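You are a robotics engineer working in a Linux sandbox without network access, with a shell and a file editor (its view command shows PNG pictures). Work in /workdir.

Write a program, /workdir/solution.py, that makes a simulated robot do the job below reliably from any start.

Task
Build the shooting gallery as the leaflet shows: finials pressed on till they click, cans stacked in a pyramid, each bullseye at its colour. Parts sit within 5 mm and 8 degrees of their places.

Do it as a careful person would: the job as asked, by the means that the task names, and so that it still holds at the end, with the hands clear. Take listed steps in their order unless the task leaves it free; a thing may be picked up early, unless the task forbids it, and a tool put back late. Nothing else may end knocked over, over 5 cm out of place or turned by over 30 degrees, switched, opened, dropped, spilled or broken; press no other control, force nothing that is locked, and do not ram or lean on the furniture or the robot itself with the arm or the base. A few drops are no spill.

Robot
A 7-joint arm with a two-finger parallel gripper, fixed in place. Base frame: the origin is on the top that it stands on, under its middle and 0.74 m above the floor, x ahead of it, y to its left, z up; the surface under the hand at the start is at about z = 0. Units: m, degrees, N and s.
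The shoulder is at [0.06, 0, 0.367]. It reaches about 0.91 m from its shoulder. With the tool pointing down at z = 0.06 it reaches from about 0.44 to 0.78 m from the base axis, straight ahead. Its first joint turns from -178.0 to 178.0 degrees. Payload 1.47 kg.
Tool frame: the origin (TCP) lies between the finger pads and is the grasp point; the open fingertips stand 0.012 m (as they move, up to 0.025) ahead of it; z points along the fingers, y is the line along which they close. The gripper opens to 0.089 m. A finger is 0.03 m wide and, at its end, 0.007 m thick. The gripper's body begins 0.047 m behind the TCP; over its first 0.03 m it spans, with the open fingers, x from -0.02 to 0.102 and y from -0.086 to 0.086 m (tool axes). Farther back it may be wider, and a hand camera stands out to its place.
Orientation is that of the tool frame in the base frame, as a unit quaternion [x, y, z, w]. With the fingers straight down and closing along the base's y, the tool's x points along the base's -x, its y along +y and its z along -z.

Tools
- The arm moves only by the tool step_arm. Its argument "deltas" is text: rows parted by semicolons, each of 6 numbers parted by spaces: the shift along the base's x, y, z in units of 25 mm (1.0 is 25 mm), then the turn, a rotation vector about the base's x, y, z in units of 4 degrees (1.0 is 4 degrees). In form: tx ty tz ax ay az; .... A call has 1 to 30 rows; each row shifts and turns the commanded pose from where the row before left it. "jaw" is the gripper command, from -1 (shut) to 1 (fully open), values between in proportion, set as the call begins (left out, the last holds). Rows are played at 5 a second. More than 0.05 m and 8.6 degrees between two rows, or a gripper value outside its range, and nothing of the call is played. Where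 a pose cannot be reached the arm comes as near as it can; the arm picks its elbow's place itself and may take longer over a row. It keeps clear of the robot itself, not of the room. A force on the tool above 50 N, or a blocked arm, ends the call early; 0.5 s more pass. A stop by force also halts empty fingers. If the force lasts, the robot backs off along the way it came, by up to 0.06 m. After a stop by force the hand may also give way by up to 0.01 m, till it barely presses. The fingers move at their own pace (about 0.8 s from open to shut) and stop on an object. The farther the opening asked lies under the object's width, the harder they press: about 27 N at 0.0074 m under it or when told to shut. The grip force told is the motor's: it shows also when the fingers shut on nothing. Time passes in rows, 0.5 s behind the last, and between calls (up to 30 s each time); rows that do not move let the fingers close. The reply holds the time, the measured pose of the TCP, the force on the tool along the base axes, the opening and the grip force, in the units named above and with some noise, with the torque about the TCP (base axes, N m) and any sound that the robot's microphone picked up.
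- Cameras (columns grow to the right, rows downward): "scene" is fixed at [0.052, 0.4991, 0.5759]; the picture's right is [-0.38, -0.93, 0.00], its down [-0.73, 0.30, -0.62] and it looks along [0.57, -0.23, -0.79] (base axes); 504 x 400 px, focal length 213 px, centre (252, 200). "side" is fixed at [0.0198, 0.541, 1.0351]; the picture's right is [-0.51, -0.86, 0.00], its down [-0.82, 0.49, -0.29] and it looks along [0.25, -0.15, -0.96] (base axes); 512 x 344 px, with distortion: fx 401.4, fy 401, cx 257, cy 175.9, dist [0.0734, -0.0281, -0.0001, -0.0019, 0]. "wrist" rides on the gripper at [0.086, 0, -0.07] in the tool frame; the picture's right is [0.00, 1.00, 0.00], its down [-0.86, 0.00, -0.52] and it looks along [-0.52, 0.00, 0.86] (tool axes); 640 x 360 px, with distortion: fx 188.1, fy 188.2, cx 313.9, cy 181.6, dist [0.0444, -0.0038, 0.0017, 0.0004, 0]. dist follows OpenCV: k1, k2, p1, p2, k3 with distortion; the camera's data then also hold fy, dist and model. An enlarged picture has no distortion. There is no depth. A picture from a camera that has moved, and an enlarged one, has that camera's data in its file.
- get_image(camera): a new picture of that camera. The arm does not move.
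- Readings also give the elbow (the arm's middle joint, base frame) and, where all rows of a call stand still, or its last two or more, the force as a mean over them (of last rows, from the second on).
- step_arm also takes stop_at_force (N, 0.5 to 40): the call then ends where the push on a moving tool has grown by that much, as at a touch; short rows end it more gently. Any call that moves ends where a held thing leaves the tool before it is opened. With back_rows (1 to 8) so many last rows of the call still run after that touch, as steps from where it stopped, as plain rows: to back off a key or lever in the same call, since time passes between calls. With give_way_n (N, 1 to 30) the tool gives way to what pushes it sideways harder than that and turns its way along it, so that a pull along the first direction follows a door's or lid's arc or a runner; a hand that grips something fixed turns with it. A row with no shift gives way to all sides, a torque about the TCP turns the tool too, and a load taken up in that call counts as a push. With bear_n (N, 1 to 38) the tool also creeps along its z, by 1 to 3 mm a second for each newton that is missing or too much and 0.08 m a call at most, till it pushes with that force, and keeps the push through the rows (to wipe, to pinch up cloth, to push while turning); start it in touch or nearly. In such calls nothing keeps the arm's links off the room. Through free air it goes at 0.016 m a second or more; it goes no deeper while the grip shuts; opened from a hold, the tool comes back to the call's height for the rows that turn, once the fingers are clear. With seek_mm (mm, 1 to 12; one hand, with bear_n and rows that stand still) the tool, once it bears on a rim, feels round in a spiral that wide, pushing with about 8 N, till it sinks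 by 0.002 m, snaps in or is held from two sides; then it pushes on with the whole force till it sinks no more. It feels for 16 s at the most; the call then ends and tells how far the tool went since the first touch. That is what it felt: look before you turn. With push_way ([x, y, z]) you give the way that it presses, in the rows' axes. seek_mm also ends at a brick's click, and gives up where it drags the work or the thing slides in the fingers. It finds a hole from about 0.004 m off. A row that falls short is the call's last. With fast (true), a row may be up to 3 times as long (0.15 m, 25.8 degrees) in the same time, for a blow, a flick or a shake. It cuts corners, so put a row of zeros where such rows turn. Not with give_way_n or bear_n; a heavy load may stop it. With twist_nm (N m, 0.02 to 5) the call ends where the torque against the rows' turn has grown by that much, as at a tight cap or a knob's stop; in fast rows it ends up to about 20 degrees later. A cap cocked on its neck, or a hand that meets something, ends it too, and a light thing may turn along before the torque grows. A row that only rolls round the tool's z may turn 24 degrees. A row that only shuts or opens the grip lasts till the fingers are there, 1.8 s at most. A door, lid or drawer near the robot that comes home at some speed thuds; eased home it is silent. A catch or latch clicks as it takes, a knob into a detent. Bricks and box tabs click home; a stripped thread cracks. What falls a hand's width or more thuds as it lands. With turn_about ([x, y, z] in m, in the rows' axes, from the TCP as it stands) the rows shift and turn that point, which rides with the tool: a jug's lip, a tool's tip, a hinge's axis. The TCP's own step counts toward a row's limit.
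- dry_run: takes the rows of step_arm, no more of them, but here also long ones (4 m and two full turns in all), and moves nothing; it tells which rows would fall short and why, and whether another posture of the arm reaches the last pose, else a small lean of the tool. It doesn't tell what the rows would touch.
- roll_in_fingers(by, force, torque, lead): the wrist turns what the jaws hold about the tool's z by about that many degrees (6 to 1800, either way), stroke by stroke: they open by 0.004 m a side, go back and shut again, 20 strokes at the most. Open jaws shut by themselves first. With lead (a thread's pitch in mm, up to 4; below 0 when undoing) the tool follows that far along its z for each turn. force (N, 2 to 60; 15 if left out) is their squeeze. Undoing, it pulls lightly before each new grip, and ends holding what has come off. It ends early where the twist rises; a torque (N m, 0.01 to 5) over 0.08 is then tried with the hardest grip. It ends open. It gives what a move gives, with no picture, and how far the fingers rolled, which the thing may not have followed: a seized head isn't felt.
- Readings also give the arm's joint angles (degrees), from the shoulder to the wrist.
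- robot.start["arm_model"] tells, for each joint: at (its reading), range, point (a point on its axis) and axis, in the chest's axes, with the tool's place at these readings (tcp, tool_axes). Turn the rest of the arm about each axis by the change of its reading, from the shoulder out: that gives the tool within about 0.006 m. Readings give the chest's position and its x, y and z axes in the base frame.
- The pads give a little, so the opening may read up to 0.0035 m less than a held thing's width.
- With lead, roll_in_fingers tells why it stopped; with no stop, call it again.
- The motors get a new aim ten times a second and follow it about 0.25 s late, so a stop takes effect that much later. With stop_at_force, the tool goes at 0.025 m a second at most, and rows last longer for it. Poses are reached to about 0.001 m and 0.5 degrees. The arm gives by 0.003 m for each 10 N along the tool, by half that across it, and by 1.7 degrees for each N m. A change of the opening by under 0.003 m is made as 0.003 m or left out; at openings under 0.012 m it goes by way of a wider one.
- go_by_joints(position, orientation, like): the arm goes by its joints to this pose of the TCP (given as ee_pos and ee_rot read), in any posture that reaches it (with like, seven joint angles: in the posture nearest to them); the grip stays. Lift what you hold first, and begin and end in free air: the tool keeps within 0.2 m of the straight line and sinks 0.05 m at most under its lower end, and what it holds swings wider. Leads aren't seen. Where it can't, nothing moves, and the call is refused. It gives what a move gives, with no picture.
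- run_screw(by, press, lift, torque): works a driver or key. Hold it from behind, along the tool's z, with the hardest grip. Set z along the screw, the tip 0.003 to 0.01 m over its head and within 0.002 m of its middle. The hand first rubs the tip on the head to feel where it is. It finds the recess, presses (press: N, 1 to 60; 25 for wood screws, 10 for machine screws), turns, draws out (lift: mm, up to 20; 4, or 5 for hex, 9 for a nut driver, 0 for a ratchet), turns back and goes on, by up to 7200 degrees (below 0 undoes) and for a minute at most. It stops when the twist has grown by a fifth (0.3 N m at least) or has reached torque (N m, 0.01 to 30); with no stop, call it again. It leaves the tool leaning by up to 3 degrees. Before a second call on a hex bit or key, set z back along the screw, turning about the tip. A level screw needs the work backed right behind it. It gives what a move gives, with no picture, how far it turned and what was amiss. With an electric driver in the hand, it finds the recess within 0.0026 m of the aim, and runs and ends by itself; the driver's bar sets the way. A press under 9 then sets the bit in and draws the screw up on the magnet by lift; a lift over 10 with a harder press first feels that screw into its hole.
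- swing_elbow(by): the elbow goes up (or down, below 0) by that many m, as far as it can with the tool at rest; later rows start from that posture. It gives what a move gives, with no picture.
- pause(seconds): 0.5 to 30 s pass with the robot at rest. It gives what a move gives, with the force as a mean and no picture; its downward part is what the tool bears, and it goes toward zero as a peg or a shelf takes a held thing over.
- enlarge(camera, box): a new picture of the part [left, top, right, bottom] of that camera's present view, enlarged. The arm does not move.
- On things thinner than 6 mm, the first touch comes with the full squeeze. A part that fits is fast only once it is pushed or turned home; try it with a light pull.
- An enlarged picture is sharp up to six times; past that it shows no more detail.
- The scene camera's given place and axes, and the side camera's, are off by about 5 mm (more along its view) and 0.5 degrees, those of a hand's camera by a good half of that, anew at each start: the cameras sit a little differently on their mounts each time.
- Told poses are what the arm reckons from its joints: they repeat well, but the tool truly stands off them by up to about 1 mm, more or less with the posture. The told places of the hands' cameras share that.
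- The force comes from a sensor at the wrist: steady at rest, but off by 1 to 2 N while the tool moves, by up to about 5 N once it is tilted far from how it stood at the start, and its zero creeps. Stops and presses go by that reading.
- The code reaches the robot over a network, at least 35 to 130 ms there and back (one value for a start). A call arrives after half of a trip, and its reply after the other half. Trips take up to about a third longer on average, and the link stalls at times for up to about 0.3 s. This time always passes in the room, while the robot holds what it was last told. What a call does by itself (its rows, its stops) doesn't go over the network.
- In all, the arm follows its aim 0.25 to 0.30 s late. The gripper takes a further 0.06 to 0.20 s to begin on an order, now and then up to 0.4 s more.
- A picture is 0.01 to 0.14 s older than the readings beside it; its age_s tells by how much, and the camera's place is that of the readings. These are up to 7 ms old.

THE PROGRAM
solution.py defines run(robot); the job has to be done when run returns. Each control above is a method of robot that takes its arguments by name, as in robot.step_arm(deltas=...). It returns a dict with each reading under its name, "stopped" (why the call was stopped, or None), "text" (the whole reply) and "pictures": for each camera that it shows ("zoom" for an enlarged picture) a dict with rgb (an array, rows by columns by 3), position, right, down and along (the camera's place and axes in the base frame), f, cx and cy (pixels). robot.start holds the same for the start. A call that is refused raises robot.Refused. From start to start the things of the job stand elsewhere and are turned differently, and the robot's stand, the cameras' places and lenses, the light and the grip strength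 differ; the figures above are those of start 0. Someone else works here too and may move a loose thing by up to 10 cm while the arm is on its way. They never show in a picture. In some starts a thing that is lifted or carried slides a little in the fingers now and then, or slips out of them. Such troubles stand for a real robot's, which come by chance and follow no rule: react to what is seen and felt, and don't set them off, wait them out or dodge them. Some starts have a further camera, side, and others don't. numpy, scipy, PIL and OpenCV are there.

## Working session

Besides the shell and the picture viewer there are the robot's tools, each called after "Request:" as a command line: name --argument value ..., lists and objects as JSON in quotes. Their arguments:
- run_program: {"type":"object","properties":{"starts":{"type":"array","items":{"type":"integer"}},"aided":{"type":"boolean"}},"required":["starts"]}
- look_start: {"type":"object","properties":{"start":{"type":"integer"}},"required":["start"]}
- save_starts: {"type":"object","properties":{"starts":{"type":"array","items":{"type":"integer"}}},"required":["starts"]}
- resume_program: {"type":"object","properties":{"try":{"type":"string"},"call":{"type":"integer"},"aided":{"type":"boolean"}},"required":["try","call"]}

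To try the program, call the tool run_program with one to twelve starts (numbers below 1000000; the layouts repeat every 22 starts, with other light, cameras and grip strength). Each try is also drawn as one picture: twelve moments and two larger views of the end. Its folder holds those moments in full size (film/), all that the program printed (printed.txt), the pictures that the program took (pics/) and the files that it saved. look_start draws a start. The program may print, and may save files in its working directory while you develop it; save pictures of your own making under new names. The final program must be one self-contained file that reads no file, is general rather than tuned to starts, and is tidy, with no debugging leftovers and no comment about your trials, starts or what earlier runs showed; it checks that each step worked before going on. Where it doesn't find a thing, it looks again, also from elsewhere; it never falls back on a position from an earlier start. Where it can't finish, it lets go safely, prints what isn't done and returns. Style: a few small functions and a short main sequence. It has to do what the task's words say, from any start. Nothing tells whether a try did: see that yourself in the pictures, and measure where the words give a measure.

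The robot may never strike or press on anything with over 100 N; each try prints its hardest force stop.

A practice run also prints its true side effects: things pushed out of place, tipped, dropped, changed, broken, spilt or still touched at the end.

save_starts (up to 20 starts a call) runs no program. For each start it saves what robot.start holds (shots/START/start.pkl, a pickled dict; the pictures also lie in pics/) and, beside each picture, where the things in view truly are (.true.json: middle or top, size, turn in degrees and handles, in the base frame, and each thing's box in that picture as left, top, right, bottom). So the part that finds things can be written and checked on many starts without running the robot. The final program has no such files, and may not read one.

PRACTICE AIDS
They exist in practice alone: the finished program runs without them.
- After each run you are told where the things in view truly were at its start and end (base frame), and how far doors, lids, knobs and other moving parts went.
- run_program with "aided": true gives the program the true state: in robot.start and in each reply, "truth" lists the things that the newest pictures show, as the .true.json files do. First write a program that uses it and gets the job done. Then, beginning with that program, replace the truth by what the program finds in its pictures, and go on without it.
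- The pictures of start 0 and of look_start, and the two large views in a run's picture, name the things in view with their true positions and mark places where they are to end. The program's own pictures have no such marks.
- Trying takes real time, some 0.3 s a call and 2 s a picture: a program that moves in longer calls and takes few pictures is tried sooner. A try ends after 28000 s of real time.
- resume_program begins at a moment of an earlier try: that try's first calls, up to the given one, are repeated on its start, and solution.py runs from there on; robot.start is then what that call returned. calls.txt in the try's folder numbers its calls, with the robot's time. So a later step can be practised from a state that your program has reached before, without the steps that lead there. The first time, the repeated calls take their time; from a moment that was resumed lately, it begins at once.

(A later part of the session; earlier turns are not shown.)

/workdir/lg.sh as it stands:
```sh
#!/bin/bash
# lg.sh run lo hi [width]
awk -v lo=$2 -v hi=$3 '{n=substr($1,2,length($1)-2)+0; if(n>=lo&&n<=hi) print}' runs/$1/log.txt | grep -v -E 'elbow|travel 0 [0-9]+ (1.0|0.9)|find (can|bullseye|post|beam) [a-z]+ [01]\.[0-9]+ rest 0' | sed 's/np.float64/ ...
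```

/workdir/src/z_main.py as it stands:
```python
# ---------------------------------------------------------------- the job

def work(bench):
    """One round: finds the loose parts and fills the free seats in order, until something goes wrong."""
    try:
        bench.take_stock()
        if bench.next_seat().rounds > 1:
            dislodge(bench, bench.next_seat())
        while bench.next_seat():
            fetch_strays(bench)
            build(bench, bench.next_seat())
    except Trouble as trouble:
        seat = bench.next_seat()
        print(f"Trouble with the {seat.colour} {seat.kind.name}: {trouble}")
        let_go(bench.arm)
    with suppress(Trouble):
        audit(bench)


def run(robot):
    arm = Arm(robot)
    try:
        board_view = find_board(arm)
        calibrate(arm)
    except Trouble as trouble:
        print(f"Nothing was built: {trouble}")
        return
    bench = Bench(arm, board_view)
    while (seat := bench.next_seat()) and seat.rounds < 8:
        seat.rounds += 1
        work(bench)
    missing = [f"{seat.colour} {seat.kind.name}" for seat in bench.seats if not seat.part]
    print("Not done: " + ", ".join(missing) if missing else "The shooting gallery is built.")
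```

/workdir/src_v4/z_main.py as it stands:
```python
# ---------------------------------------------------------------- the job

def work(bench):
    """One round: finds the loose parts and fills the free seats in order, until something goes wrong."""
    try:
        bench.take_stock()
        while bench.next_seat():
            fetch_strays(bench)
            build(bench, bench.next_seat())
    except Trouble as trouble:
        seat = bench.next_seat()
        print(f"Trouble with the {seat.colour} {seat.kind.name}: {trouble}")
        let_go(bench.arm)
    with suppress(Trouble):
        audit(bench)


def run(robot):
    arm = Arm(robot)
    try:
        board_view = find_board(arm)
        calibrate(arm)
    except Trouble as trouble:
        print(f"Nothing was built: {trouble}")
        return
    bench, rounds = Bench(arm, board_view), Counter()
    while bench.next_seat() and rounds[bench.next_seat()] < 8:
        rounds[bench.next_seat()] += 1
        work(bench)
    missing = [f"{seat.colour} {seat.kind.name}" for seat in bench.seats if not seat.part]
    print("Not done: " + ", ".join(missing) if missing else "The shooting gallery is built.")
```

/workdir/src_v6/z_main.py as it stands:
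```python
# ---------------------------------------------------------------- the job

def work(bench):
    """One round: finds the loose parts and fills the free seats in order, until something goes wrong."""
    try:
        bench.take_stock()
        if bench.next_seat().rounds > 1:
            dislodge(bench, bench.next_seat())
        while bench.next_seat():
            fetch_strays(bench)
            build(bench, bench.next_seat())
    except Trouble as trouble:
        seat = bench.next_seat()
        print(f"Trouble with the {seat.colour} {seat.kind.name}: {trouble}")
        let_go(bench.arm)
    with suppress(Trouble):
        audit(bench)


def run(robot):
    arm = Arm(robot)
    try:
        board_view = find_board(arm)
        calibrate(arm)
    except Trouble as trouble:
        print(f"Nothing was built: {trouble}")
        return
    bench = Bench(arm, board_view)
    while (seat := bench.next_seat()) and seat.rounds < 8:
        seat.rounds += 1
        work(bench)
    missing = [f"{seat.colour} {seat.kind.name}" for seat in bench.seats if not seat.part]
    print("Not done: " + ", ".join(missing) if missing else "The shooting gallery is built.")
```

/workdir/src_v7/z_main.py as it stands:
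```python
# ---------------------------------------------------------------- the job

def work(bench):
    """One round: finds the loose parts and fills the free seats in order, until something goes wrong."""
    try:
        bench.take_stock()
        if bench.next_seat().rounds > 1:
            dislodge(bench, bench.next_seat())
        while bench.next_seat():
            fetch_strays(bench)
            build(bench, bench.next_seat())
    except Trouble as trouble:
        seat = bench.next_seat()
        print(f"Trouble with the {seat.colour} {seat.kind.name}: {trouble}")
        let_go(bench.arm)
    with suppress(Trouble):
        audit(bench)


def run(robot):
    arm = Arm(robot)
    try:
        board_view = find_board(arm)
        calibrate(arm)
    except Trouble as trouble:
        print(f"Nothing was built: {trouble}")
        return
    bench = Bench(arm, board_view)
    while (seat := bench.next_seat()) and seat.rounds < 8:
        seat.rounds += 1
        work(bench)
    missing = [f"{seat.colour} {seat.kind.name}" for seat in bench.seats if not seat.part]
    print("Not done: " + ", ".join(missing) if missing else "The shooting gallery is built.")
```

Request:
run_program --starts '[0,2,5,8]'

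```text
start 0: the program ran to its end; ended at 548 s after 289 calls; force stops 0; side effects: none; picture: runs/039_start0/film.png
truly, at the start (base frame, m): grooved post middle [0.423, 0.605, 0.086], turned -90.0 degrees; grooved post middle [0.423, 0.185, 0.086], turned 90.0 degrees; green back slat middle [0.41, 0.395, 0.029], turned -90.0 degrees; teal back slat middle [0.313, 0.73, 0.029], turned 0.0 degrees; blue back slat middle [0.45, 0.395, 0.029], turned -90.0 degrees; red roof beam middle [0.313, 0.06, 0.017], turned 0.0 degrees; yellow bullseye middle [0.223, 0.67, 0.043], turned -90.0 degrees; red bullseye middle [0.323, 0.598, 0.043], turned -90.0 degrees; blue bullseye middle [0.323, 0.67, 0.043], turned -90.0 degrees; green bullseye middle [0.223, 0.598, 0.043], turned -90.0 degrees; orange toy can middle [0.334, 0.203, 0.025], turned -13.0 degrees; orange toy can middle [0.342, 0.104, 0.025], turned -89.0 degrees; orange toy can middle [0.258, 0.217, 0.025], turned 163.0 degrees; orange toy can middle [0.278, 0.126, 0.025], turned -90.0 degrees; orange toy can middle [0.208, 0.192, 0.025], turned -90.0 degrees; orange toy can middle [0.208, 0.126, 0.025], turned -90.0 degrees
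truly, at the end (base frame, m): grooved post middle [0.342, 0.515, 0.089], turned -90.0 degrees; grooved post middle [0.342, 0.275, 0.089], turned 90.0 degrees; green back slat middle [0.342, 0.396, 0.047], turned -90.0 degrees; teal back slat middle [0.342, 0.395, 0.083], turned 90.0 degrees; blue back slat middle [0.342, 0.396, 0.119], turned -90.0 degrees; red roof beam middle [0.313, 0.06, 0.017], turned 0.0 degrees; yellow bullseye middle [0.223, 0.67, 0.043], turned -90.0 degrees; red bullseye middle [0.323, 0.598, 0.043], turned -90.0 degrees; blue bullseye middle [0.323, 0.67, 0.043], turned -90.0 degrees; green bullseye middle [0.223, 0.598, 0.043], turned -90.0 degrees; orange toy can middle [0.334, 0.203, 0.025], turned -13.0 degrees; orange toy can middle [0.342, 0.104, 0.025], turned -89.0 degrees; orange toy can middle [0.258, 0.217, 0.025], turned 163.0 degrees; orange toy can middle [0.278, 0.126, 0.025], turned -90.0 degrees; orange toy can middle [0.208, 0.192, 0.025], turned -90.0 degrees; orange toy can middle [0.208, 0.126, 0.025], turned -90.0 degrees
[208] Trouble with the blue slat: it has turned in the fingers
[289] Not done: red beam, white finial, white finial, orange can, orange can, orange can, orange can, orange can, orange can, yellow bullseye, red bullseye, blue bullseye, green bullseye
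calls 289 pictures 70 real s 415

start 2: the program ran to its end; ended at 604 s after 290 calls; force stops 0; side effects: none; picture: runs/039_start2/film.png
truly, at the start (base frame, m): grooved post middle [0.505, -0.423, 0.086], turned -180.0 degrees; grooved post middle [0.085, -0.423, 0.086], turned 0.0 degrees; green back slat middle [0.295, -0.41, 0.029], turned 180.0 degrees; teal back slat middle [0.63, -0.313, 0.029], turned -90.0 degrees; blue back slat middle [0.295, -0.45, 0.029], turned 180.0 degrees; red roof beam middle [-0.04, -0.313, 0.017], turned -90.0 degrees; yellow bullseye middle [0.57, -0.223, 0.043], turned 180.0 degrees; red bullseye middle [0.498, -0.323, 0.043], turned 180.0 degrees; blue bullseye middle [0.57, -0.323, 0.043], turned 180.0 degrees; green bullseye middle [0.498, -0.223, 0.043], turned 180.0 degrees; orange toy can middle [0.143, -0.4, 0.025], turned -147.0 degrees; orange toy can middle [0.031, -0.319, 0.025], turned -101.0 degrees; orange toy can middle [0.092, -0.278, 0.025], turned 180.0 degrees; orange toy can middle [0.026, -0.278, 0.025], turned 180.0 degrees; orange toy can middle [0.092, -0.208, 0.025], turned 180.0 degrees; orange toy can middle [0.026, -0.208, 0.025], turned 180.0 degrees
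truly, at the end (base frame, m): grooved post middle [0.415, -0.343, 0.089], turned 180.0 degrees; grooved post middle [0.175, -0.342, 0.089], turned 0.0 degrees; green back slat middle [0.294, -0.343, 0.047], turned 180.0 degrees; teal back slat middle [0.297, -0.342, 0.083], turned 0.0 degrees; blue back slat middle [0.297, -0.343, 0.119], turned 180.0 degrees; red roof beam middle [-0.04, -0.313, 0.017], turned -90.0 degrees; yellow bullseye middle [0.57, -0.223, 0.043], turned 180.0 degrees; red bullseye middle [0.498, -0.323, 0.043], turned 180.0 degrees; blue bullseye middle [0.57, -0.323, 0.043], turned 180.0 degrees; green bullseye middle [0.498, -0.223, 0.043], turned 180.0 degrees; orange toy can middle [0.143, -0.4, 0.025], turned -147.0 degrees; orange toy can middle [0.031, -0.319, 0.025], turned -101.0 degrees; orange toy can middle [0.092, -0.278, 0.025], turned 180.0 degrees; orange toy can middle [0.026, -0.278, 0.025], turned 180.0 degrees; orange toy can middle [0.092, -0.208, 0.025], turned 180.0 degrees; orange toy can middle [0.026, -0.208, 0.025], turned 180.0 degrees
[174] Trouble with the teal slat: it has turned in the fingers
[290] Not done: red beam, white finial, white finial, orange can, orange can, orange can, orange can, orange can, orange can, yellow bullseye, red bullseye, blue bullseye, green bullseye
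calls 290 pictures 70 real s 446

start 5: the program ran to its end; ended at 1210 s after 628 calls; force stops 0; side effects: none; picture: runs/039_start5/film.png
truly, at the start (base frame, m): grooved post middle [0.366, 0.232, 0.086], turned -45.0 degrees; grooved post middle [0.663, -0.065, 0.086], turned 135.0 degrees; green back slat middle [0.506, 0.074, 0.029], turned -45.0 degrees; teal back slat middle [0.2, 0.243, 0.029], turned 45.0 degrees; blue back slat middle [0.534, 0.103, 0.029], turned -45.0 degrees; red roof beam middle [0.674, -0.231, 0.017], turned 45.0 degrees; yellow bullseye middle [0.179, 0.136, 0.043], turned -45.0 degrees; red bullseye middle [0.301, 0.156, 0.043], turned -45.0 degrees; blue bullseye middle [0.25, 0.207, 0.043], turned -45.0 degrees; green bullseye middle [0.23, 0.086, 0.043], turned -45.0 degrees; orange toy can middle [0.605, -0.113, 0.025], turned -45.0 degrees; orange toy can middle [0.68, -0.163, 0.025], turned -4.0 degrees; orange toy can middle [0.556, -0.163, 0.025], turned -45.0 degrees; orange toy can middle [0.618, -0.209, 0.025], turned 122.0 degrees; orange toy can middle [0.506, -0.212, 0.025], turned -45.0 degrees; orange toy can middle [0.553, -0.259, 0.025], turned -45.0 degrees
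truly, at the end (base frame, m): grooved post middle [0.372, 0.111, 0.089], turned -45.0 degrees; grooved post middle [0.542, -0.059, 0.089], turned 135.0 degrees; green back slat middle [0.458, 0.025, 0.047], turned -45.0 degrees; teal back slat middle [0.458, 0.025, 0.083], turned -45.0 degrees; blue back slat middle [0.456, 0.028, 0.119], turned -45.0 degrees; red roof beam middle [0.674, -0.232, 0.017], turned 45.0 degrees; yellow bullseye middle [0.179, 0.136, 0.043], turned -45.0 degrees; red bullseye middle [0.301, 0.156, 0.043], turned -45.0 degrees; blue bullseye middle [0.25, 0.207, 0.043], turned -45.0 degrees; green bullseye middle [0.23, 0.086, 0.043], turned -45.0 degrees; orange toy can middle [0.605, -0.113, 0.025], turned -45.0 degrees; orange toy can middle [0.68, -0.163, 0.025], turned -4.0 degrees; orange toy can middle [0.556, -0.163, 0.025], turned -45.0 degrees; orange toy can middle [0.618, -0.209, 0.025], turned 122.0 degrees; orange toy can middle [0.506, -0.212, 0.025], turned -45.0 degrees; orange toy can middle [0.553, -0.259, 0.025], turned -45.0 degrees
[152] Trouble with the wood post: it does not go in
[255] Trouble with the wood post: it does not go in
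[450] Trouble with the teal slat: it has turned in the fingers
[628] Not done: red beam, white finial, white finial, orange can, orange can, orange can, orange can, orange can, orange can, yellow bullseye, red bullseye, blue bullseye, green bullseye
calls 628 pictures 158 real s 918

start 8: the program ran to its end; ended at 630 s after 331 calls; force stops 0; side effects: none; picture: runs/039_start8/film.png
truly, at the start (base frame, m): grooved post middle [0.727, 0.129, 0.086], turned -135.0 degrees; grooved post middle [0.43, -0.168, 0.086], turned 45.0 degrees; green back slat middle [0.569, -0.011, 0.029], turned -135.0 degrees; teal back slat middle [0.738, 0.295, 0.029], turned -45.0 degrees; blue back slat middle [0.597, -0.039, 0.029], turned -135.0 degrees; red roof beam middle [0.264, -0.179, 0.017], turned -45.0 degrees; yellow bullseye middle [0.632, 0.316, 0.043], turned -135.0 degrees; red bullseye middle [0.651, 0.194, 0.043], turned -135.0 degrees; blue bullseye middle [0.702, 0.245, 0.043], turned -135.0 degrees; green bullseye middle [0.581, 0.265, 0.043], turned -135.0 degrees; orange toy can middle [0.455, -0.115, 0.025], turned 148.0 degrees; orange toy can middle [0.354, -0.106, 0.025], turned -58.0 degrees; orange toy can middle [0.325, -0.031, 0.025], turned 42.0 degrees; orange toy can middle [0.301, -0.132, 0.025], turned -131.0 degrees; orange toy can middle [0.283, -0.011, 0.025], turned -135.0 degrees; orange toy can middle [0.236, -0.058, 0.025], turned -135.0 degrees
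truly, at the end (base frame, m): grooved post middle [0.607, 0.123, 0.089], turned -135.0 degrees; grooved post middle [0.437, -0.047, 0.089], turned 45.0 degrees; green back slat middle [0.522, 0.038, 0.047], turned -135.0 degrees; teal back slat middle [0.522, 0.038, 0.083], turned 45.0 degrees; blue back slat middle [0.524, 0.039, 0.119], turned -135.0 degrees; red roof beam middle [0.264, -0.179, 0.017], turned -45.0 degrees; yellow bullseye middle [0.632, 0.316, 0.043], turned -135.0 degrees; red bullseye middle [0.651, 0.194, 0.043], turned -135.0 degrees; blue bullseye middle [0.702, 0.245, 0.043], turned -135.0 degrees; green bullseye middle [0.581, 0.265, 0.043], turned -135.0 degrees; orange toy can middle [0.455, -0.115, 0.025], turned 148.0 degrees; orange toy can middle [0.354, -0.106, 0.025], turned -58.0 degrees; orange toy can middle [0.325, -0.031, 0.025], turned 42.0 degrees; orange toy can middle [0.301, -0.132, 0.025], turned -131.0 degrees; orange toy can middle [0.283, -0.011, 0.025], turned -135.0 degrees; orange toy can middle [0.236, -0.058, 0.025], turned -135.0 degrees
[175] Trouble with the green slat: it does not go in
[331] Not done: red beam, white finial, white finial, orange can, orange can, orange can, orange can, orange can, orange can, yellow bullseye, red bullseye, blue bullseye, green bullseye
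calls 331 pictures 81 real s 473
```

```bash
cd /workdir; ./lg.sh 039_start5 60 360 150 | grep -v -E '\] (find|leaflet|lined)' | head -56; for s in 0 2 5 8; do echo == $s; ./lg.sh 039_start$s 100 900 120 | sed -n '/plan slat/,$p' | grep -E 'test pivot|in hand|lowered|Trouble|RESULT slat|find slat|travel' | cut -c1-110; done
```

```text
[65] plan post wood rest 0 cost 0.0 grip [ 0. 0. 90. 0. 0. 90.] pick [-210. 135. 90.] yaw 90 tilt 0 roll 0 117 seat
[72] sight post [ 0.04 0.54 0.11 -0. 0. 0.37] 0.82 [0.73 0.72] 0
[79] closed 24.0 [ 0.15 -0.58 -0.21] [-0.1, -0.2, 0.0] [0.02, -0.03, 0.0] 23.0
[80] lifted 24.0 [-0.3, -0.6, -0.5] [0.08, -0.05, -0.01]
[84] in hand [ 0.37 0.58 0.32 0.4 -0.22 -0.08] [0.76, 0.75, 0.8]
[84] site [-0.15 -0.15 0. ] 0.62
[88] lowered [ 0.74 1.36 0.36 0.19 -0.14 -0.33] [0.0, 0.0, 0.9] [-0.03, -0.14, -0.01] 24.0
[96] sight post [ 0.05 0.51 -0.52 0.07 -0.03 -0.72] 0.8 [0.67] 0
[96] RESULT post wood [-0.1 0.36 -0.52 0.07 -0.03 -0.72]
[96] plan post wood rest 0 cost 0.1 grip [ 0. 0. 89.8 0. 0. 180. ] pick [210. 135. 90.] yaw 0 tilt 0 roll 0 116 seat
[100] sight post [ 0.28 -0.04 0.16 0. 0. 0. ] 0.93 [0.75 0.74] 0
[107] closed 28.0 [0.15 0.16 0.21] [-0.5, -0.1, 0.0] [-0.02, -0.05, 0.0] 22.4
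[108] lifted 28.0 [-0.2, 0.1, 0.4] [-0.04, -0.01, 0.0]
[112] in hand [-1.75 0.76 2.48 0.37 1.41 0.1 ] [0.45, 0.54, 0.53]
[112] site [ 0.69 0.21 -0.02] 0.62
[117] lowered [ 1.73 0.68 21.21 0.28 -0.48 0.05] [1.0, -0.4, 0.3] [-0.1, -0.18, 0.01] 28.0
[120] in hand [-2.35 -0.6 0.24 -0.27 0.96 -0.03] [0.49, 0.55, 0.53]
[120] site [-0.26 -0.23 -0.01] 0.64
[125] lowered [ 2.6 0.35 21.22 -0.01 -0.39 -0.02] [0.5, -0.7, 0.0] [-0.1, -0.18, 0.03] 28.0
[128] in hand [-0.18 -0.27 0.16 -0.12 0.03 -0.03] [0.58, 0.54, 0.54]
[128] site [-0.53 -0.16 0.01] 0.65
[130] lowered [ 1.78 0.91 21.25 0.19 -0.23 0. ] [0.1, -0.4, 0.4] [-0.07, -0.06, 0.01] 28.0
[133] in hand [-0.42 -0.15 0.1 -0.07 0.11 -0. ] [0.56, 0.57, 0.56]
[133] site [ 0.41 -0.21 -0.01] 0.63
[136] lowered [-0.1 0.08 20.97 -0. 0.2 -0.52] [0.6, -0.7, 0.4] [-0.04, -0.1, 0.01] 28.0
[139] in hand [-0.04 0.03 -0.03 0.01 -0.05 0.02] [0.52, 0.52, 0.57]
[139] site [-0.68 -0.34 0.03] 0.64
[142] lowered [ 1.77 1.35 21.2 0.14 0.09 0.12] [-0.5, -0.3, 0.1] [-0.04, 0.0, 0.01] 28.0
[145] in hand [-0.17 -0.32 -0.01 -0.15 0.01 -0.01] [0.55, 0.56, 0.58]
[145] site [-0.28 0.67 -0. ] 0.67
[148] lowered [ 1.23 -0.32 20.82 -0.14 -0.46 -0. ] [0.8, -0.1, 0.3] [0.05, -0.14, -0.01] 28.0
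[152] Trouble with the wood post: it does not go in
[160] sight post [-0.31 0.14 -0.26 -0.21 -0.16 -0.18] 0.78 [0.65 0.64] 0
[160] RESULT post wood [-0.41 0.5 -0.77 -0.15 -0.19 -0.9 ]
[201] plan post wood rest 1 cost 0.7 grip [ 8.2 0. 72. 0. -90. 0. ] pick [274. 134. 4.] yaw 1 tilt 0 roll 0 61 [ 238. -175. 1.]
[207] sight post [ 1.96 -0.1 0.75 0. -0. 0.73] 0.61 [0.59 0.55 0.54 0.5 ] 1
[214] closed 27.5 [ 0.07 0.47 -0.14] [0.2, -0.4, 0.3] [0.09, -0.03, 0.0] 23.4
[215] lifted 27.5 [0.1, -0.4, -0.7] [0.06, 0.0, 0.0]
[219] in hand [ 0.31 -0.16 13.73 0.04 1.54 0.08] [0.46, 0.67, 0.65]
[222] lowered [ 0.91 -0.39 8.09 0.02 -0.21 0.03] [-0.3, -0.2, 0.4] [0.07, 0.01, 0.01] 27.5
[225] in hand [-0.01 0.06 -0.12 0. -0. -0.03] [0.65, 0.66, 0.63]
[227] lowered [-0.13 0.55 8.46 0.35 0.18 -0. ] [0.2, 0.0, 0.5] [0.08, 0.05, 0.0] 27.5
[230] in hand [-0.01 0.01 -0.05 0. -0.01 -0.01] [0.65, 0.65, 0.63]
[235] lowered [-0.52 -0.47 8.63 -0.31 0.26 -0.02] [-0.6, -0.2, 0.7] [0.1, 0.01, 0.02] 27.5
[238] in hand [ 0. -0. -0.02 0. -0.01 0. ] [0.65, 0.65, 0.62]
[241] lowered [ 0.46 -0.23 7.99 0.08 -0.08 -0.01] [-0.8, -0.6, 1.0] [0.13, -0.02, 0.02] 27.5
[244] in hand [ 0.02 0.02 0.05 0.01 0. -0.02] [0.66, 0.65, 0.64]
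[246] lowered [ 0.39 0. 8.04 0.09 -0.08 -0.02] [-0.7, -0.2, 0.5] [0.06, -0.02, 0.01] 27.5
[249] in hand [-0. -0.01 -0.02 0. -0.01 0. ] [0.68, 0.68, 0.62]
[251] lowered [-0.04 -0.15 8.02 0.09 -0.09 -0.02] [-0.5, -0.5, 0.4] [0.09, -0.01, 0.01] 27.5
[255] Trouble with the wood post: it does not go in
[263] sight post [-0.24 0.2 0.12 0.2 0.17 0.08] 0.78 [0.68 0.68 0.66] 0
[263] RESULT post wood [-0.65 0.7 -0.65 0.05 -0.03 -0.82]
[304] plan post wood rest 1 cost 0.9 grip [ 8.2 0. 52. 0. -90. 0. ] pick [254. 133. 4.] yaw 2 tilt 0 roll 0 77 [ 238. -175. 1.]
[310] sight post [ 1.48 1.83 0.49 179.94 4.51 0. ] 0.57 [0.57 0.54 0.53 0.49] 3
[310] plan post wood rest 3 cost 0.8 grip [ -8.2 0. 52. -127.3 -0. -127.3] pick [255. 134. 5.] yaw 1 tilt 0 roll 0 75 [ 238. -175. 1.]
== 0
[129] test pivot 14 [ -1.6 1. -40.9 0.1 1. 0.1]
[134] in hand [-1.24 -0.02 -1.6 -0. 5.68 -0.03] [0.72, 0.9, 0.9]
[136] lowered [-1.04 0.2 3.72 0.09 0.79 0.17] [0.5, -0.2, -0.3] [0.03, 0.06, 0.01] 6.0
[143] RESULT slat green [-0. 0.19 0.7 1.94 -0.08 0.05]
[162] test pivot 32 [ -0.5 0.2 -60.2 -0.1 0.5 -0. ]
[167] in hand [-3. 0.04 8.84 -0.03 11.81 -0.05] [0.53, 0.93, 0.9]
[172] lowered [-0.78 0.41 3.58 -0.03 -0.14 0.09] [0.4, -0.2, -0.5] [0.05, 0.06, 0.0] 6.0
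[180] RESULT slat teal [-0. -0.02 -0.36 0.16 -0.07 0.01]
[200] test pivot 24 [ -1.3 1.2 -49.7 0.3 0.5 -0.1]
[205] in hand [ -7.41 0.18 -14.27 0.06 20.73 0.09] [0.34, 0.5, 0.84]
[208] Trouble with the blue slat: it has turned in the fingers
[257] find slat blue 0.83 rest 0 [ -1. 162. -1. -0. 0. -0.] rivals 0
[274] in hand [-0.02 -0.03 0.03 -0.01 -0.01 -0.03] [0.93, 0.92, 0.92]
[277] lowered [-0.29 -0.7 -0.75 -0.17 -0.19 -0.01] [0.3, 0.5, 0.4] [-0.03, 0.01, 0.02] 6.0
[285] RESULT slat blue [-0. 0.2 -0.14 1.75 -0.05 -0.06]
== 2
[133] test pivot 14 [ -0.2 1. -40.9 -0. 0.9 -0.2]
[139] in hand [ 0.06 0.03 1.05 -0. 0.1 0.01] [0.89, 0.89, 0.87]
[141] lowered [-0.32 0.44 -0.63 -0.02 -0.5 -0.22] [-0.5, 0.2, 0.8] [0.0, -0.22, 0.02] 6.0
[149] RESULT slat green [0. 0.25 1.82 1.95 0.11 0.06]
[166] test pivot 32 [ 0.1 1.9 -59.5 0.7 0.5 0. ]
[171] in hand [-9.71 0.71 -3.78 1.09 20.21 -0.03] [0.27, 0.6, 0.89]
[174] Trouble with the teal slat: it has turned in the fingers
[224] find slat blue 0.91 rest 0 [ -1. 162. 0. 0. 0. 0.] rivals 0
[224] find slat teal 0.76 rest 0 [-335. 32. 1. 0. -0. 90.] rivals 0
[245] in hand [-0. -0.01 -0.26 -0. 0.02 -0.02] [0.89, 0.88, 0.88]
[248] lowered [-0.11 0.04 0.4 0.11 -0.05 -0.03] [-0.6, -0.1, 0.7] [-0.01, 0.07, -0.02] 6.0
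[255] RESULT slat teal [-0. -0. 0.1 0.13 0.07 -0.04]
[272] test pivot 24 [ -1.1 1.5 -52.6 0.2 0.8 0.2]
[277] in hand [-1.49 0.01 -4.82 -0.05 15.9 0.03] [0.37, 0.74, 0.95]
[280] lowered [-0.29 1.53 -1.28 0.26 0.61 -0.2 ] [-0.1, -0.4, -0.4] [0.08, -0.01, -0.03] 6.0
[286] RESULT slat blue [ 0. 0.27 0.98 2.16 0.11 -0.08]
== 5
[404] test pivot 14 [ 1.3 1.4 -41.8 0.3 -0.6 -0.2]
[409] in hand [ 1.59 0.04 -1.51 0.03 -6.96 -0.03] [0.73, 0.87, 0.88]
[414] lowered [ 1.06 0.29 7.28 0.27 -0.58 0.03] [0.2, 0.4, 1.5] [-0.16, -0.06, 0.01] 6.1
[421] RESULT slat green [-0.01 0.18 0.38 2.03 -0.02 0.04]
[436] travel 0/55 0 0.99 1.2 [ 34.07 63. 204.58]
[442] test pivot 32 [ 1.5 1.6 -59.4 0.1 -0.8 0.1]
[447] in hand [ 7.75 0.25 -3.43 0.54 -20.28 0.03] [0.49, 0.64, 0.78]
[450] Trouble with the teal slat: it has turned in the fingers
[500] find slat blue 0.89 rest 0 [ 1. 162. -1. 0. 0. -0.] rivals 0
[535] find slat blue 0.89 rest 0 [ 1. 162. -1. 0. 0. -0.] rivals 0
[560] find slat teal 0.80 rest 0 [-326. 26. 35. -16. 14. 95.] 0:0.80 0:0.80 0:0.80 rivals 0
[573] travel 0/55 0 0.99 3.9 [ 20.27 54. 225.92]
[578] in hand [-0.07 -0. 0.69 0. -0.05 -0.03] [0.78, 0.78, 0.78]
[582] lowered [-0.11 -0.24 1.44 -0.03 0.22 -0.02] [-0.4, -0.1, 0.6] [0.0, -0.03, -0.01] 6.1
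[589] RESULT slat teal [ 0. -0.01 -0.15 0.27 -0.09 -0.03]
[608] test pivot 24 [ 0.4 1.3 -51.5 0.2 -0.5 0.3]
[613] in hand [ 4.22 -0.13 4.31 0.04 -10.17 0.09] [0.47, 0.81, 0.87]
[617] lowered [ 1.19 -0.26 3.23 0.1 0.27 0.04] [0.2, -0.4, 0.9] [0.0, 0.0, 0.0] 6.1
[624] RESULT slat blue [ 0.01 0.24 0.2 2.17 -0.16 -0.24]
== 8
[127] test pivot 30 [ -1.1 0.2 -56. 0.2 0.6 0.2]
[132] in hand [-4.61 -0.05 0.46 -0.1 14.63 -0.08] [0.6, 0.87, 0.92]
[134] lowered [-0.26 0.12 30.81 0.02 0.53 -0.2 ] [0.2, 0.1, -0.5] [0.0, 0.02, 0.01] 6.0
[137] in hand [-0.02 0.03 -0.28 -0. 0.1 0.03] [0.93, 0.92, 0.91]
[142] lowered [-0.01 -0.62 32.51 0.16 0.07 -0.16] [-0.2, -0.1, 0.9] [0.09, -0.09, 0.02] 6.0
[145] in hand [-0.02 0.02 -0.2 -0. 0.1 0. ] [0.94, 0.93, 0.94]
[148] lowered [-0.49 1.02 26.83 0.15 1.04 -0.16] [-0.1, 0.0, 1.0] [0.07, -0.15, 0.03] 6.0
[151] in hand [-0.02 -0.01 0.02 0. 0.1 0.01] [0.93, 0.93, 0.93]
[155] lowered [ 0.81 0.89 32.99 -0.17 0.41 0.2 ] [0.1, 0.3, -0.5] [-0.02, 0.01, 0.02] 6.0
[158] in hand [-0.02 -0. -0.21 0. 0.09 -0.01] [0.94, 0.93, 0.94]
[163] lowered [-0.61 0.85 31.8 -0.07 0.46 0.34] [-0.4, 0.8, 0.1] [0.06, -0.04, 0.05] 6.0
[166] in hand [-0.02 0.01 -0.2 -0. 0.08 0. ] [0.94, 0.94, 0.93]
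[171] lowered [-0.47 0.61 32.46 0.11 0.34 -0.01] [0.2, 0.4, -0.6] [-0.04, 0.0, 0.04] 6.0
[175] Trouble with the green slat: it does not go in
[222] find slat blue 0.84 rest 0 [ 2. 162. 0. 0. 0. -0.] rivals 0
[222] find slat green 0.74 rest 0 [ -1. 118. 0. 0. 0. 0.] rivals 0
[222] find slat teal 0.73 rest 0 [-335. 23. 0. -0. -0. 90.] rivals 0
[241] in hand [-0.02 -0.09 2.87 0.01 0.08 0.05] [0.82, 0.83, 0.83]
[246] lowered [ 0.22 0.08 -3.32 0.12 -0.44 -0.34] [-0.6, 0.1, 2.0] [-0.2, 0.19, -0.01] 6.0
[254] RESULT slat green [ 0. 0.27 1.92 2.24 0.03 -0.18]
[274] test pivot 20 [ 0.1 0.3 -48.7 -0. 0.2 0.2]
[279] in hand [-2.03 0.06 7.95 0.01 5. 0.05] [0.75, 0.84, 0.84]
[284] lowered [ 0.17 0.68 3.67 0.14 -0.01 -0.15] [0.3, 0.7, -0.3] [-0.11, 0.05, 0.01] 6.0
[292] RESULT slat teal [ 0. 0.01 0.54 0.22 -0.07 -0.06]
[309] test pivot 12 [ -0.8 0.5 -38.6 0.5 0.5 -0.1]
[314] in hand [-1.3 0.02 -1.42 -0.01 5.47 0.01] [0.68, 0.89, 0.89]
[319] lowered [-0.64 0.56 -0.43 -0.05 0.02 0.2 ] [0.2, 0.4, 0.3] [-0.11, 0.14, 0.03] 6.0
[327] RESULT slat blue [ 0.01 0.29 1.28 2.08 -0.37 -0.15]
```

```bash
cd /workdir && ls && wc -l src/*.py && cat build.py
```

```text
ba.py
build.py
cache
cal0.npy
chk.sh
data
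dev_tail.py
dv.py
e1.py
e2.py
e3.py
ed.py
final_a.py
geo.py
lg.sh
lib0.py
mk_res.py
mo.py
mont.py
ov.py
pics
pk.py
rp.py
runs
shots
solution.py
src
src_v1
src_v2
src_v3
src_v4
src_v5
src_v6
src_v7
start0
t.py
t10.py
t11.py
t12.py
t13.py
t14.py
t15.py
t16.py
t17.py
t18.py
t19.py
t2.py
t20.py
t21.py
t22.py
t23.py
t24.py
t25.py
t26.py
t27.py
t28.py
t29.py
t3.py
t30.py
t31.py
t32.py
t33.py
t34.py
t35.py
t36.py
t37.py
t38.py
t39.py
t4.py
t40.py
t41.py
t42.py
t43.py
t44.py
t45.py
t46.py
t47.py
t48.py
t49.py
t5.py
t50.py
t51.py
t52.py
t53.py
t54.py
t55.py
t56.py
t57.py
t6.py
t7.py
t8.py
t9.py
top.py
tr.py
v
x
  165 src/a_geometry.py
  217 src/b_vision.py
  306 src/c_kit.py
  208 src/d_arm.py
  111 src/e_setup.py
  155 src/g_search.py
  220 src/h_bench.py
  285 src/i_plan.py
  253 src/j_steps.py
   33 src/z_main.py
 1953 total
import sys,glob
def source(main='src/z_main.py',dev=True):
    s=''.join(open(f).read() for f in sorted(glob.glob('src/[a-y]_*.py')))+open(main).read()
    if dev: return s+open('dev_tail.py').read()
    return ''.join(l for l in s.splitlines(True) if not l.rstrip().endswith('# dev'))
if __name__=='__main__':
    a=sys.argv[1:]
    s=source(dev=False) if a==['final'] else source(*a)
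    compile(s,'solution.py','exec'); open('solution.py','w').write(s); print(len(s.splitlines()),'lines')
```

```bash
cd /workdir && cat src/j_steps.py src/z_main.py
```

```text
# ---------------------------------------------------------------- the steps

SLIDES = [(0.3, 0.3, 2, 0.2, 0.2, 0.2), (1, 0.3, 7, 0.3, 3, 0.3), (5, 0.5, 8, 1, 9, 1)]
NUDGES = [(0, 0), (0, 0), (1.5, 0), (-1.5, 0), (0, 1.2), (0, -1.2)]
FRONT = at(0, -220, 300) @ turn(z=-90) @ turn(y=25) @ at(*-MOUNT[:3, 3])


def sight(bench, part, spread, others=()):
    """Looks closely at a part and corrects its pose. The other poses are tried if the known ones fit poorly."""
    kind, views = part.kind, bench.look(part.kind.cloud(part.pose), part)

    def fitted(pose):
        rest = kind.rest(pose)
        twist = min(rest.yaws.step / 3, 12) if len(rest.yaws) > 1 else 0
        return fit(views, rest.shapes, pose, [*spread, twist], kind.stance(pose))

    back_to_front = [part.pose @ turn(z=180)] if kind is POST else []
    fits = [fitted(pose) for pose in (part.pose, *part.rivals, *back_to_front)]
    if max(quality for _, quality in fits) < 0.8:
        fits += map(fitted, others)
    best = np.argmax([quality + 0.03 * (number == 0) for number, (_, quality) in enumerate(fits)])
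    pose, quality = fits.pop(best)
    print('sight', kind.name, difference(part.pose, pose), round(quality, 2), np.array(sorted(q for _, q in fits)[::-1][:4]), kind.rests.index(kind.rest(pose))); _shot(views, kind.rest(pose).shapes, pose)  # dev
    if quality < 0.45 and shown(views, kind.rest(pose).shapes, pose):
        raise Trouble("it is not where it should be")
    part.pose, part.rivals = pose, [other for other, worth in fits if worth > 0.8 * quality][:4]


def above(hand, part):
    """The hand pose drawn back until the fingers are clear of the part."""
    way = way_out(hand)
    return at(*way * max(HOVER, ((part.kind.cloud(part.pose) - hand[:3, 3]) @ way).max() + 12)) @ hand


def approach(bench, planner):
    """Brings the open hand over the part that the planner chooses. Returns a plan that fits what is seen from there."""
    for _ in range(12):
        plan = planner()
        part, before = plan.part, plan.part.pose
        print('plan', part.kind.name, part.colour, 'rest', part.kind.rests.index(part.kind.rest(before)), 'cost', round(plan.cost, 1), 'grip', difference(np.eye(4), plan.grip).round(1), 'pick', plan.pick[:3, 3].round(), 'yaw', round(heading(plan.pick[:, 0])), 'tilt', round(tilt(plan.pick)), 'roll', round(np.degrees(plan.pick[2, 1])), round(bench.arm.spare(plan.pick)), 'seat' if plan.seat in bench.seats else plan.seat.pose[:3, 3])  # dev
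        bench.travel(above(plan.pick, part), plan.width + plan.slack)
        sight(bench, part, [4, 4, 0.5, 0, 0], part.kind.ways(before) if part.kind in (FINIAL, CAN) else ())
        plan.pick = part.pose @ inv(before) @ plan.pick
        if norm(part.kind.cloud(part.pose) - part.kind.cloud(before), axis=1).max() < 4:
            if bench.arm.reaches(plan.pick):
                return plan
            bench.failed_picks.append(plan.pick)
    raise Trouble("the arm cannot reach it")


def pick(bench, plan):
    """Grips the part and lifts it off, or out of its guides. Returns its pose in the hand."""
    arm = bench.arm
    must(arm.move(at(*-5 * way_out(plan.pick)) @ above(plan.pick, plan.part)))
    if not arm.move(plan.pick, 5, stop_at_force=6):
        arm.settle(plan.pick, [0, 0, 0])
    x, y, z = (inv(arm.hand) @ plan.pick)[:3, 3]
    if norm([x, y, z]) > 3:
        raise Trouble("the fingers did not get round it")
    arm.open_to(0)
    print('closed', round(arm.opening, 1), np.array([x, y, z]), arm.reading['wrist_force'], arm.reading['torque'], arm.reading['finger_force'])  # dev
    if not arm.holds(plan.width):
        raise Trouble("the jaws did not close on it")
    must(arm.move(at(z=18 + bench.guided(plan.part)) @ plan.pick, 5))
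    print('lifted', round(arm.opening, 1), arm.reading['wrist_force'], arm.reading['torque'])  # dev
    if not arm.holds(plan.width):
        raise Trouble("it slipped out of the fingers")
    return at(x, 0, z) @ inv(plan.grip)


def aim(bench, part, held, seat):
    """Measures the part in the hand, where it may have slid, and its seat. Returns both poses."""
    kind, shapes = part.kind, part.kind.rest(seat.pose).shapes
    points = np.concatenate([kind.cloud(bench.arm.hand @ held), *(shape.points for shape in seat.shapes)])
    views = bench.look(points, part)
    hand = views[0].hand if views else bench.arm.hand
    pivot = at(*apply(hand, [0, 0, 8])) @ turn(z=heading(hand[:, 1]) - 90)
    fits = [fit(views, shapes, hand @ held, spread, pivot) for spread in SLIDES]
    pose, quality = fits[np.argmax([quality - 0.06 * number for number, (_, quality) in enumerate(fits)])]
    print('in hand', difference(hand @ held, pose), [round(float(q), 2) for _, q in fits]); _shot(views, shapes, pose)  # dev
    if quality < 0.4 and shown(views, shapes, pose) and seat in bench.seats:
        raise Trouble("it cannot be made out in the hand")
    if kind is SLAT and seat in bench.seats and max(worth for _, worth in fits[:2]) < 0.68 - 0.05 * seat.rounds:
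        raise Trouble("it has turned in the fingers")
    for view in views:
        view.blockers += [solid.put(pose) for solid in kind.solids]
    shift, quality = fit(views, seat.shapes, np.eye(4), [1.2, 1.2, 0.3, 0, 0, 0])
    seat.shapes and (print('site', shift[:3, 3], round(quality, 2)), _shot(views, seat.shapes, shift, True))  # dev
    return inv(hand) @ pose, (shift if quality > 0.5 else np.eye(4)) @ seat.pose


def lower(arm, held, goal, seat):
    """Lines the part up over its goal and lets it down till it bears. Returns whether it got there."""
    play = max(3.5, seat.depth / 10) if seat.depth else 7
    hand, height = goal @ inv(held), seat.depth + (6 if seat.depth else play + 2.5)
    must(arm.move(at(z=height) @ hand, 10, stop_at_force=10))
    arm.settle(at(z=height) @ hand, held[:3, 3])
    print('lined up', difference(at(z=height) @ goal, arm.hand @ held))  # dev
    arm.move(at(z=-play - seat.push * 0.35) @ hand, 3 if seat.depth < 30 else 5, stop_at_force=seat.push)
    print('lowered', difference(goal, arm.hand @ held), arm.reading['wrist_force'], arm.reading['torque'], round(arm.opening, 1))  # dev
    if seat.kind in (POST, BULLSEYE) and seat.depth and play < arm.hand[2, 3] - hand[2, 3] < seat.depth + 3:
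        arm.play([STILL] * 5, bear_n=seat.push, seek_mm=3, push_way=[0, 0, -1])
        print('sought', difference(goal, arm.hand @ held), arm.reading['wrist_force'], arm.reading['torque'], round(arm.opening, 1), arm.reading['text'][:400])  # dev
    return arm.hand[2, 3] - hand[2, 3] < play


def place(bench, plan, held):
    """Carries the part over its seat, lowers it until it is home, and lets go."""
    arm, part, seat = bench.arm, plan.part, plan.seat
    raised = at(z=plan.drop + seat.depth + 30 + plan.sag)
    bench.travel(arm.within_reach(raised @ seat.pose @ inv(held)), load=(part, held))
    for x, y in NUDGES:
        held, goal = aim(bench, part, held, seat)
        home = lower(arm, held, at(x, y, plan.drop) @ goal, seat)
        if not arm.holds(plan.width):
            raise Trouble("it slipped out of the fingers")
        if home:
            arm.open_to(release_opening(plan.width, plan.gape))
            part.pose, part.rivals = goal, []
            return must(arm.move(above(arm.hand, part), 10))
        must(arm.move(raised @ goal @ inv(held), 10))
    raise Trouble("it does not go in")


def press_on(bench, part):
    """Presses on a finial with the shut fingertips, harder and harder, until it clicks."""
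    arm, hands = bench.arm, [at(*part.pose[:3, 3]) @ at(z=20) @ turned for turned in part.kind.turns]
    _, best = best_hand(bench, part, hands, 0, 0, np.inf)
    if best is None:
        raise Trouble("it cannot be reached from above")
    bench.travel(at(z=15) @ hands[best], 1)
    arm.heard = ""
    for force in (16, 24, 32, 40):
        if "snap" not in arm.heard:
            arm.move(at(z=-2 - 0.45 * force) @ hands[best], 3, stop_at_force=force)
            print('pressed', force, difference(hands[best], arm.hand), arm.reading['wrist_force'], round(arm.opening, 1), arm.heard)  # dev
    must(arm.move(at(z=HOVER) @ hands[best], 10))
    if "snap" not in arm.heard:
        raise Trouble("it does not click")


def put_back(bench, plan, held):
    """Sets a part that is still in the jaws down where it came from."""
    if bench.arm.holds(plan.width):
        bench.travel(bench.arm.within_reach(at(z=HOVER + plan.sag) @ plan.pick), load=(plan.part, held))
        bench.arm.move(plan.pick, 5, stop_at_force=5)


def let_go(arm):
    """Lowers whatever is in the jaws until it bears, opens them and lifts the hand."""
    if arm.reading["finger_force"] > 8:
        if arm.opening > 3 and arm.reading["wrist_force"][2] < 2:
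            arm.move(at(z=-max(arm.hand[2, 3] - 6, 0)) @ arm.hand, 5, stop_at_force=3)
        arm.open_to(release_opening(arm.opening, 8))
    arm.move(at(*way_out(arm.hand) * np.clip(200 - arm.hand[2, 3], 0, 50)) @ arm.hand, 10, stop_at_force=15)


def sits_right(bench, part, seat, tolerance):
    """Looks at a part from the front and tells whether it is in its seat."""
    sight(bench, part, [0.6, 0.6, 3, 1, 1] if seat.depth else [4, 4, 0.4, 0, 0])
    error = difference(seat.pose, part.pose)
    print('RESULT', part.kind.name, part.colour, error)  # dev
    return norm(error[:3]) < tolerance and norm(error[3:]) < 1.5 * tolerance


def carry(bench, planner):
    """Takes a part to the place that the planner chooses. Returns the plan."""
    plan = approach(bench, planner)
    bench.failed_picks.append(plan.pick)
    held = pick(bench, plan)
    try:
        place(bench, plan, held)
    except Trouble:
        put_back(bench, plan, held)
        raise
    bench.failed_picks.pop()
    return plan


def fetch_strays(bench):
    """Brings stray finials in as soon as possible, before the gallery is in the way."""
    for part in bench.strays():
        with suppress(NoRoom):
            carry(bench, lambda: fetch_plan(bench, part))


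def drag(bench, part):
    """Bears on a part with the shut fingertips and draws it away."""
    arm, (first, last) = bench.arm, drag_plan(bench, part)
    print('drag', first[:3, 3], last[:3, 3], round(heading(first[:, 0])), round(tilt(first)))  # dev
    bench.travel(at(z=HOVER) @ first, 1)
    if arm.move(at(z=-8) @ first, 3, stop_at_force=4):
        print('touched', difference(first, arm.hand), arm.reading['wrist_force'])  # dev
        arm.move(at(*last[:3, 3] - first[:3, 3]) @ arm.hand, 2.5, bear_n=6, push_way=[0, 0, -1])
        print('dragged', difference(last, arm.hand), arm.reading['wrist_force'])  # dev
    must(arm.move(at(z=HOVER) @ arm.hand, 10))


def dislodge(bench, seat):
    """Takes or drags the seat's part out of a place where no usual grip works, and finds it anew."""
    for part in bench.loose(seat.kind, seat.colour)[:1]:
        fallen = part.kind in LONG and tilt(part.pose) > 5
        with suppress(NoRoom):
            if not (fallen and seat.rounds in (3, 5, 7)) and make_plan(bench, seat):
                return
        try:
            carry(bench, lambda: pinch_plan(bench, part))
        except NoRoom:
            drag(bench, part)
        bench.take_stock()


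def clear_slats(bench):
    """Takes the slats out of the grooves again, the top one first, so that a post can be set right."""
    for seat in (seat for seat in bench.seats[::-1] if seat.kind is SLAT):
        part, seat.part = next(iter(bench.loose(SLAT, seat.colour)), seat.part), None
        if part and bench.guided(part):
            carry(bench, lambda: holder_plan(bench, part))


def build(bench, seat):
    """Fills a seat and checks the result. A part that sits amiss is taken up again."""
    if seat.kind is POST and not bench.missing(POST, seat.colour):
        clear_slats(bench)
    for _ in range(7):
        plan = carry(bench, lambda: make_plan(bench, seat))
        if plan.seat is not seat:
            continue
        if seat.kind is FINIAL:
            press_on(bench, plan.part)
        bench.travel(bench.arm.within_reach(FRONT, 25), WIDEST)
        if sits_right(bench, plan.part, seat, 3.5) or seat.kind is FINIAL:
            seat.part = plan.part
            return
    raise Trouble("it does not come to sit right")


def audit(bench):
    """Frees the seats of cans and bullseyes that are no longer in place, and of posts till the beam holds them."""
    kinds = (CAN, BULLSEYE) if any(seat.part and seat.kind is BEAM for seat in bench.seats) else [POST]
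    seats = [seat for seat in bench.seats if seat.part and seat.kind in kinds]
    if seats:
        bench.travel(bench.arm.within_reach(FRONT, 25), WIDEST)
    for seat in seats:
        part, seat.part = seat.part, None
        with suppress(Trouble):
            seat.part = part if sits_right(bench, part, seat, 4.8) else None
        if seat.kind is POST and not seat.part:
            part.pose = at(z=seat.depth) @ seat.pose
            with suppress(Trouble):
                sight(bench, part, [8, 8, 0.5, 0.5, 0.5])


# ---------------------------------------------------------------- the job

def work(bench):
    """One round: finds the loose parts and fills the free seats in order, until something goes wrong."""
    try:
        bench.take_stock()
        if bench.next_seat().rounds > 1:
            dislodge(bench, bench.next_seat())
        while bench.next_seat():
            fetch_strays(bench)
            build(bench, bench.next_seat())
    except Trouble as trouble:
        seat = bench.next_seat()
        print(f"Trouble with the {seat.colour} {seat.kind.name}: {trouble}")
        let_go(bench.arm)
    with suppress(Trouble):
        audit(bench)


def run(robot):
    arm = Arm(robot)
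    try:
        board_view = find_board(arm)
        calibrate(arm)
    except Trouble as trouble:
        print(f"Nothing was built: {trouble}")
        return
    bench = Bench(arm, board_view)
    while (seat := bench.next_seat()) and seat.rounds < 8:
        seat.rounds += 1
        work(bench)
    missing = [f"{seat.colour} {seat.kind.name}" for seat in bench.seats if not seat.part]
    print("Not done: " + ", ".join(missing) if missing else "The shooting gallery is built.")
```

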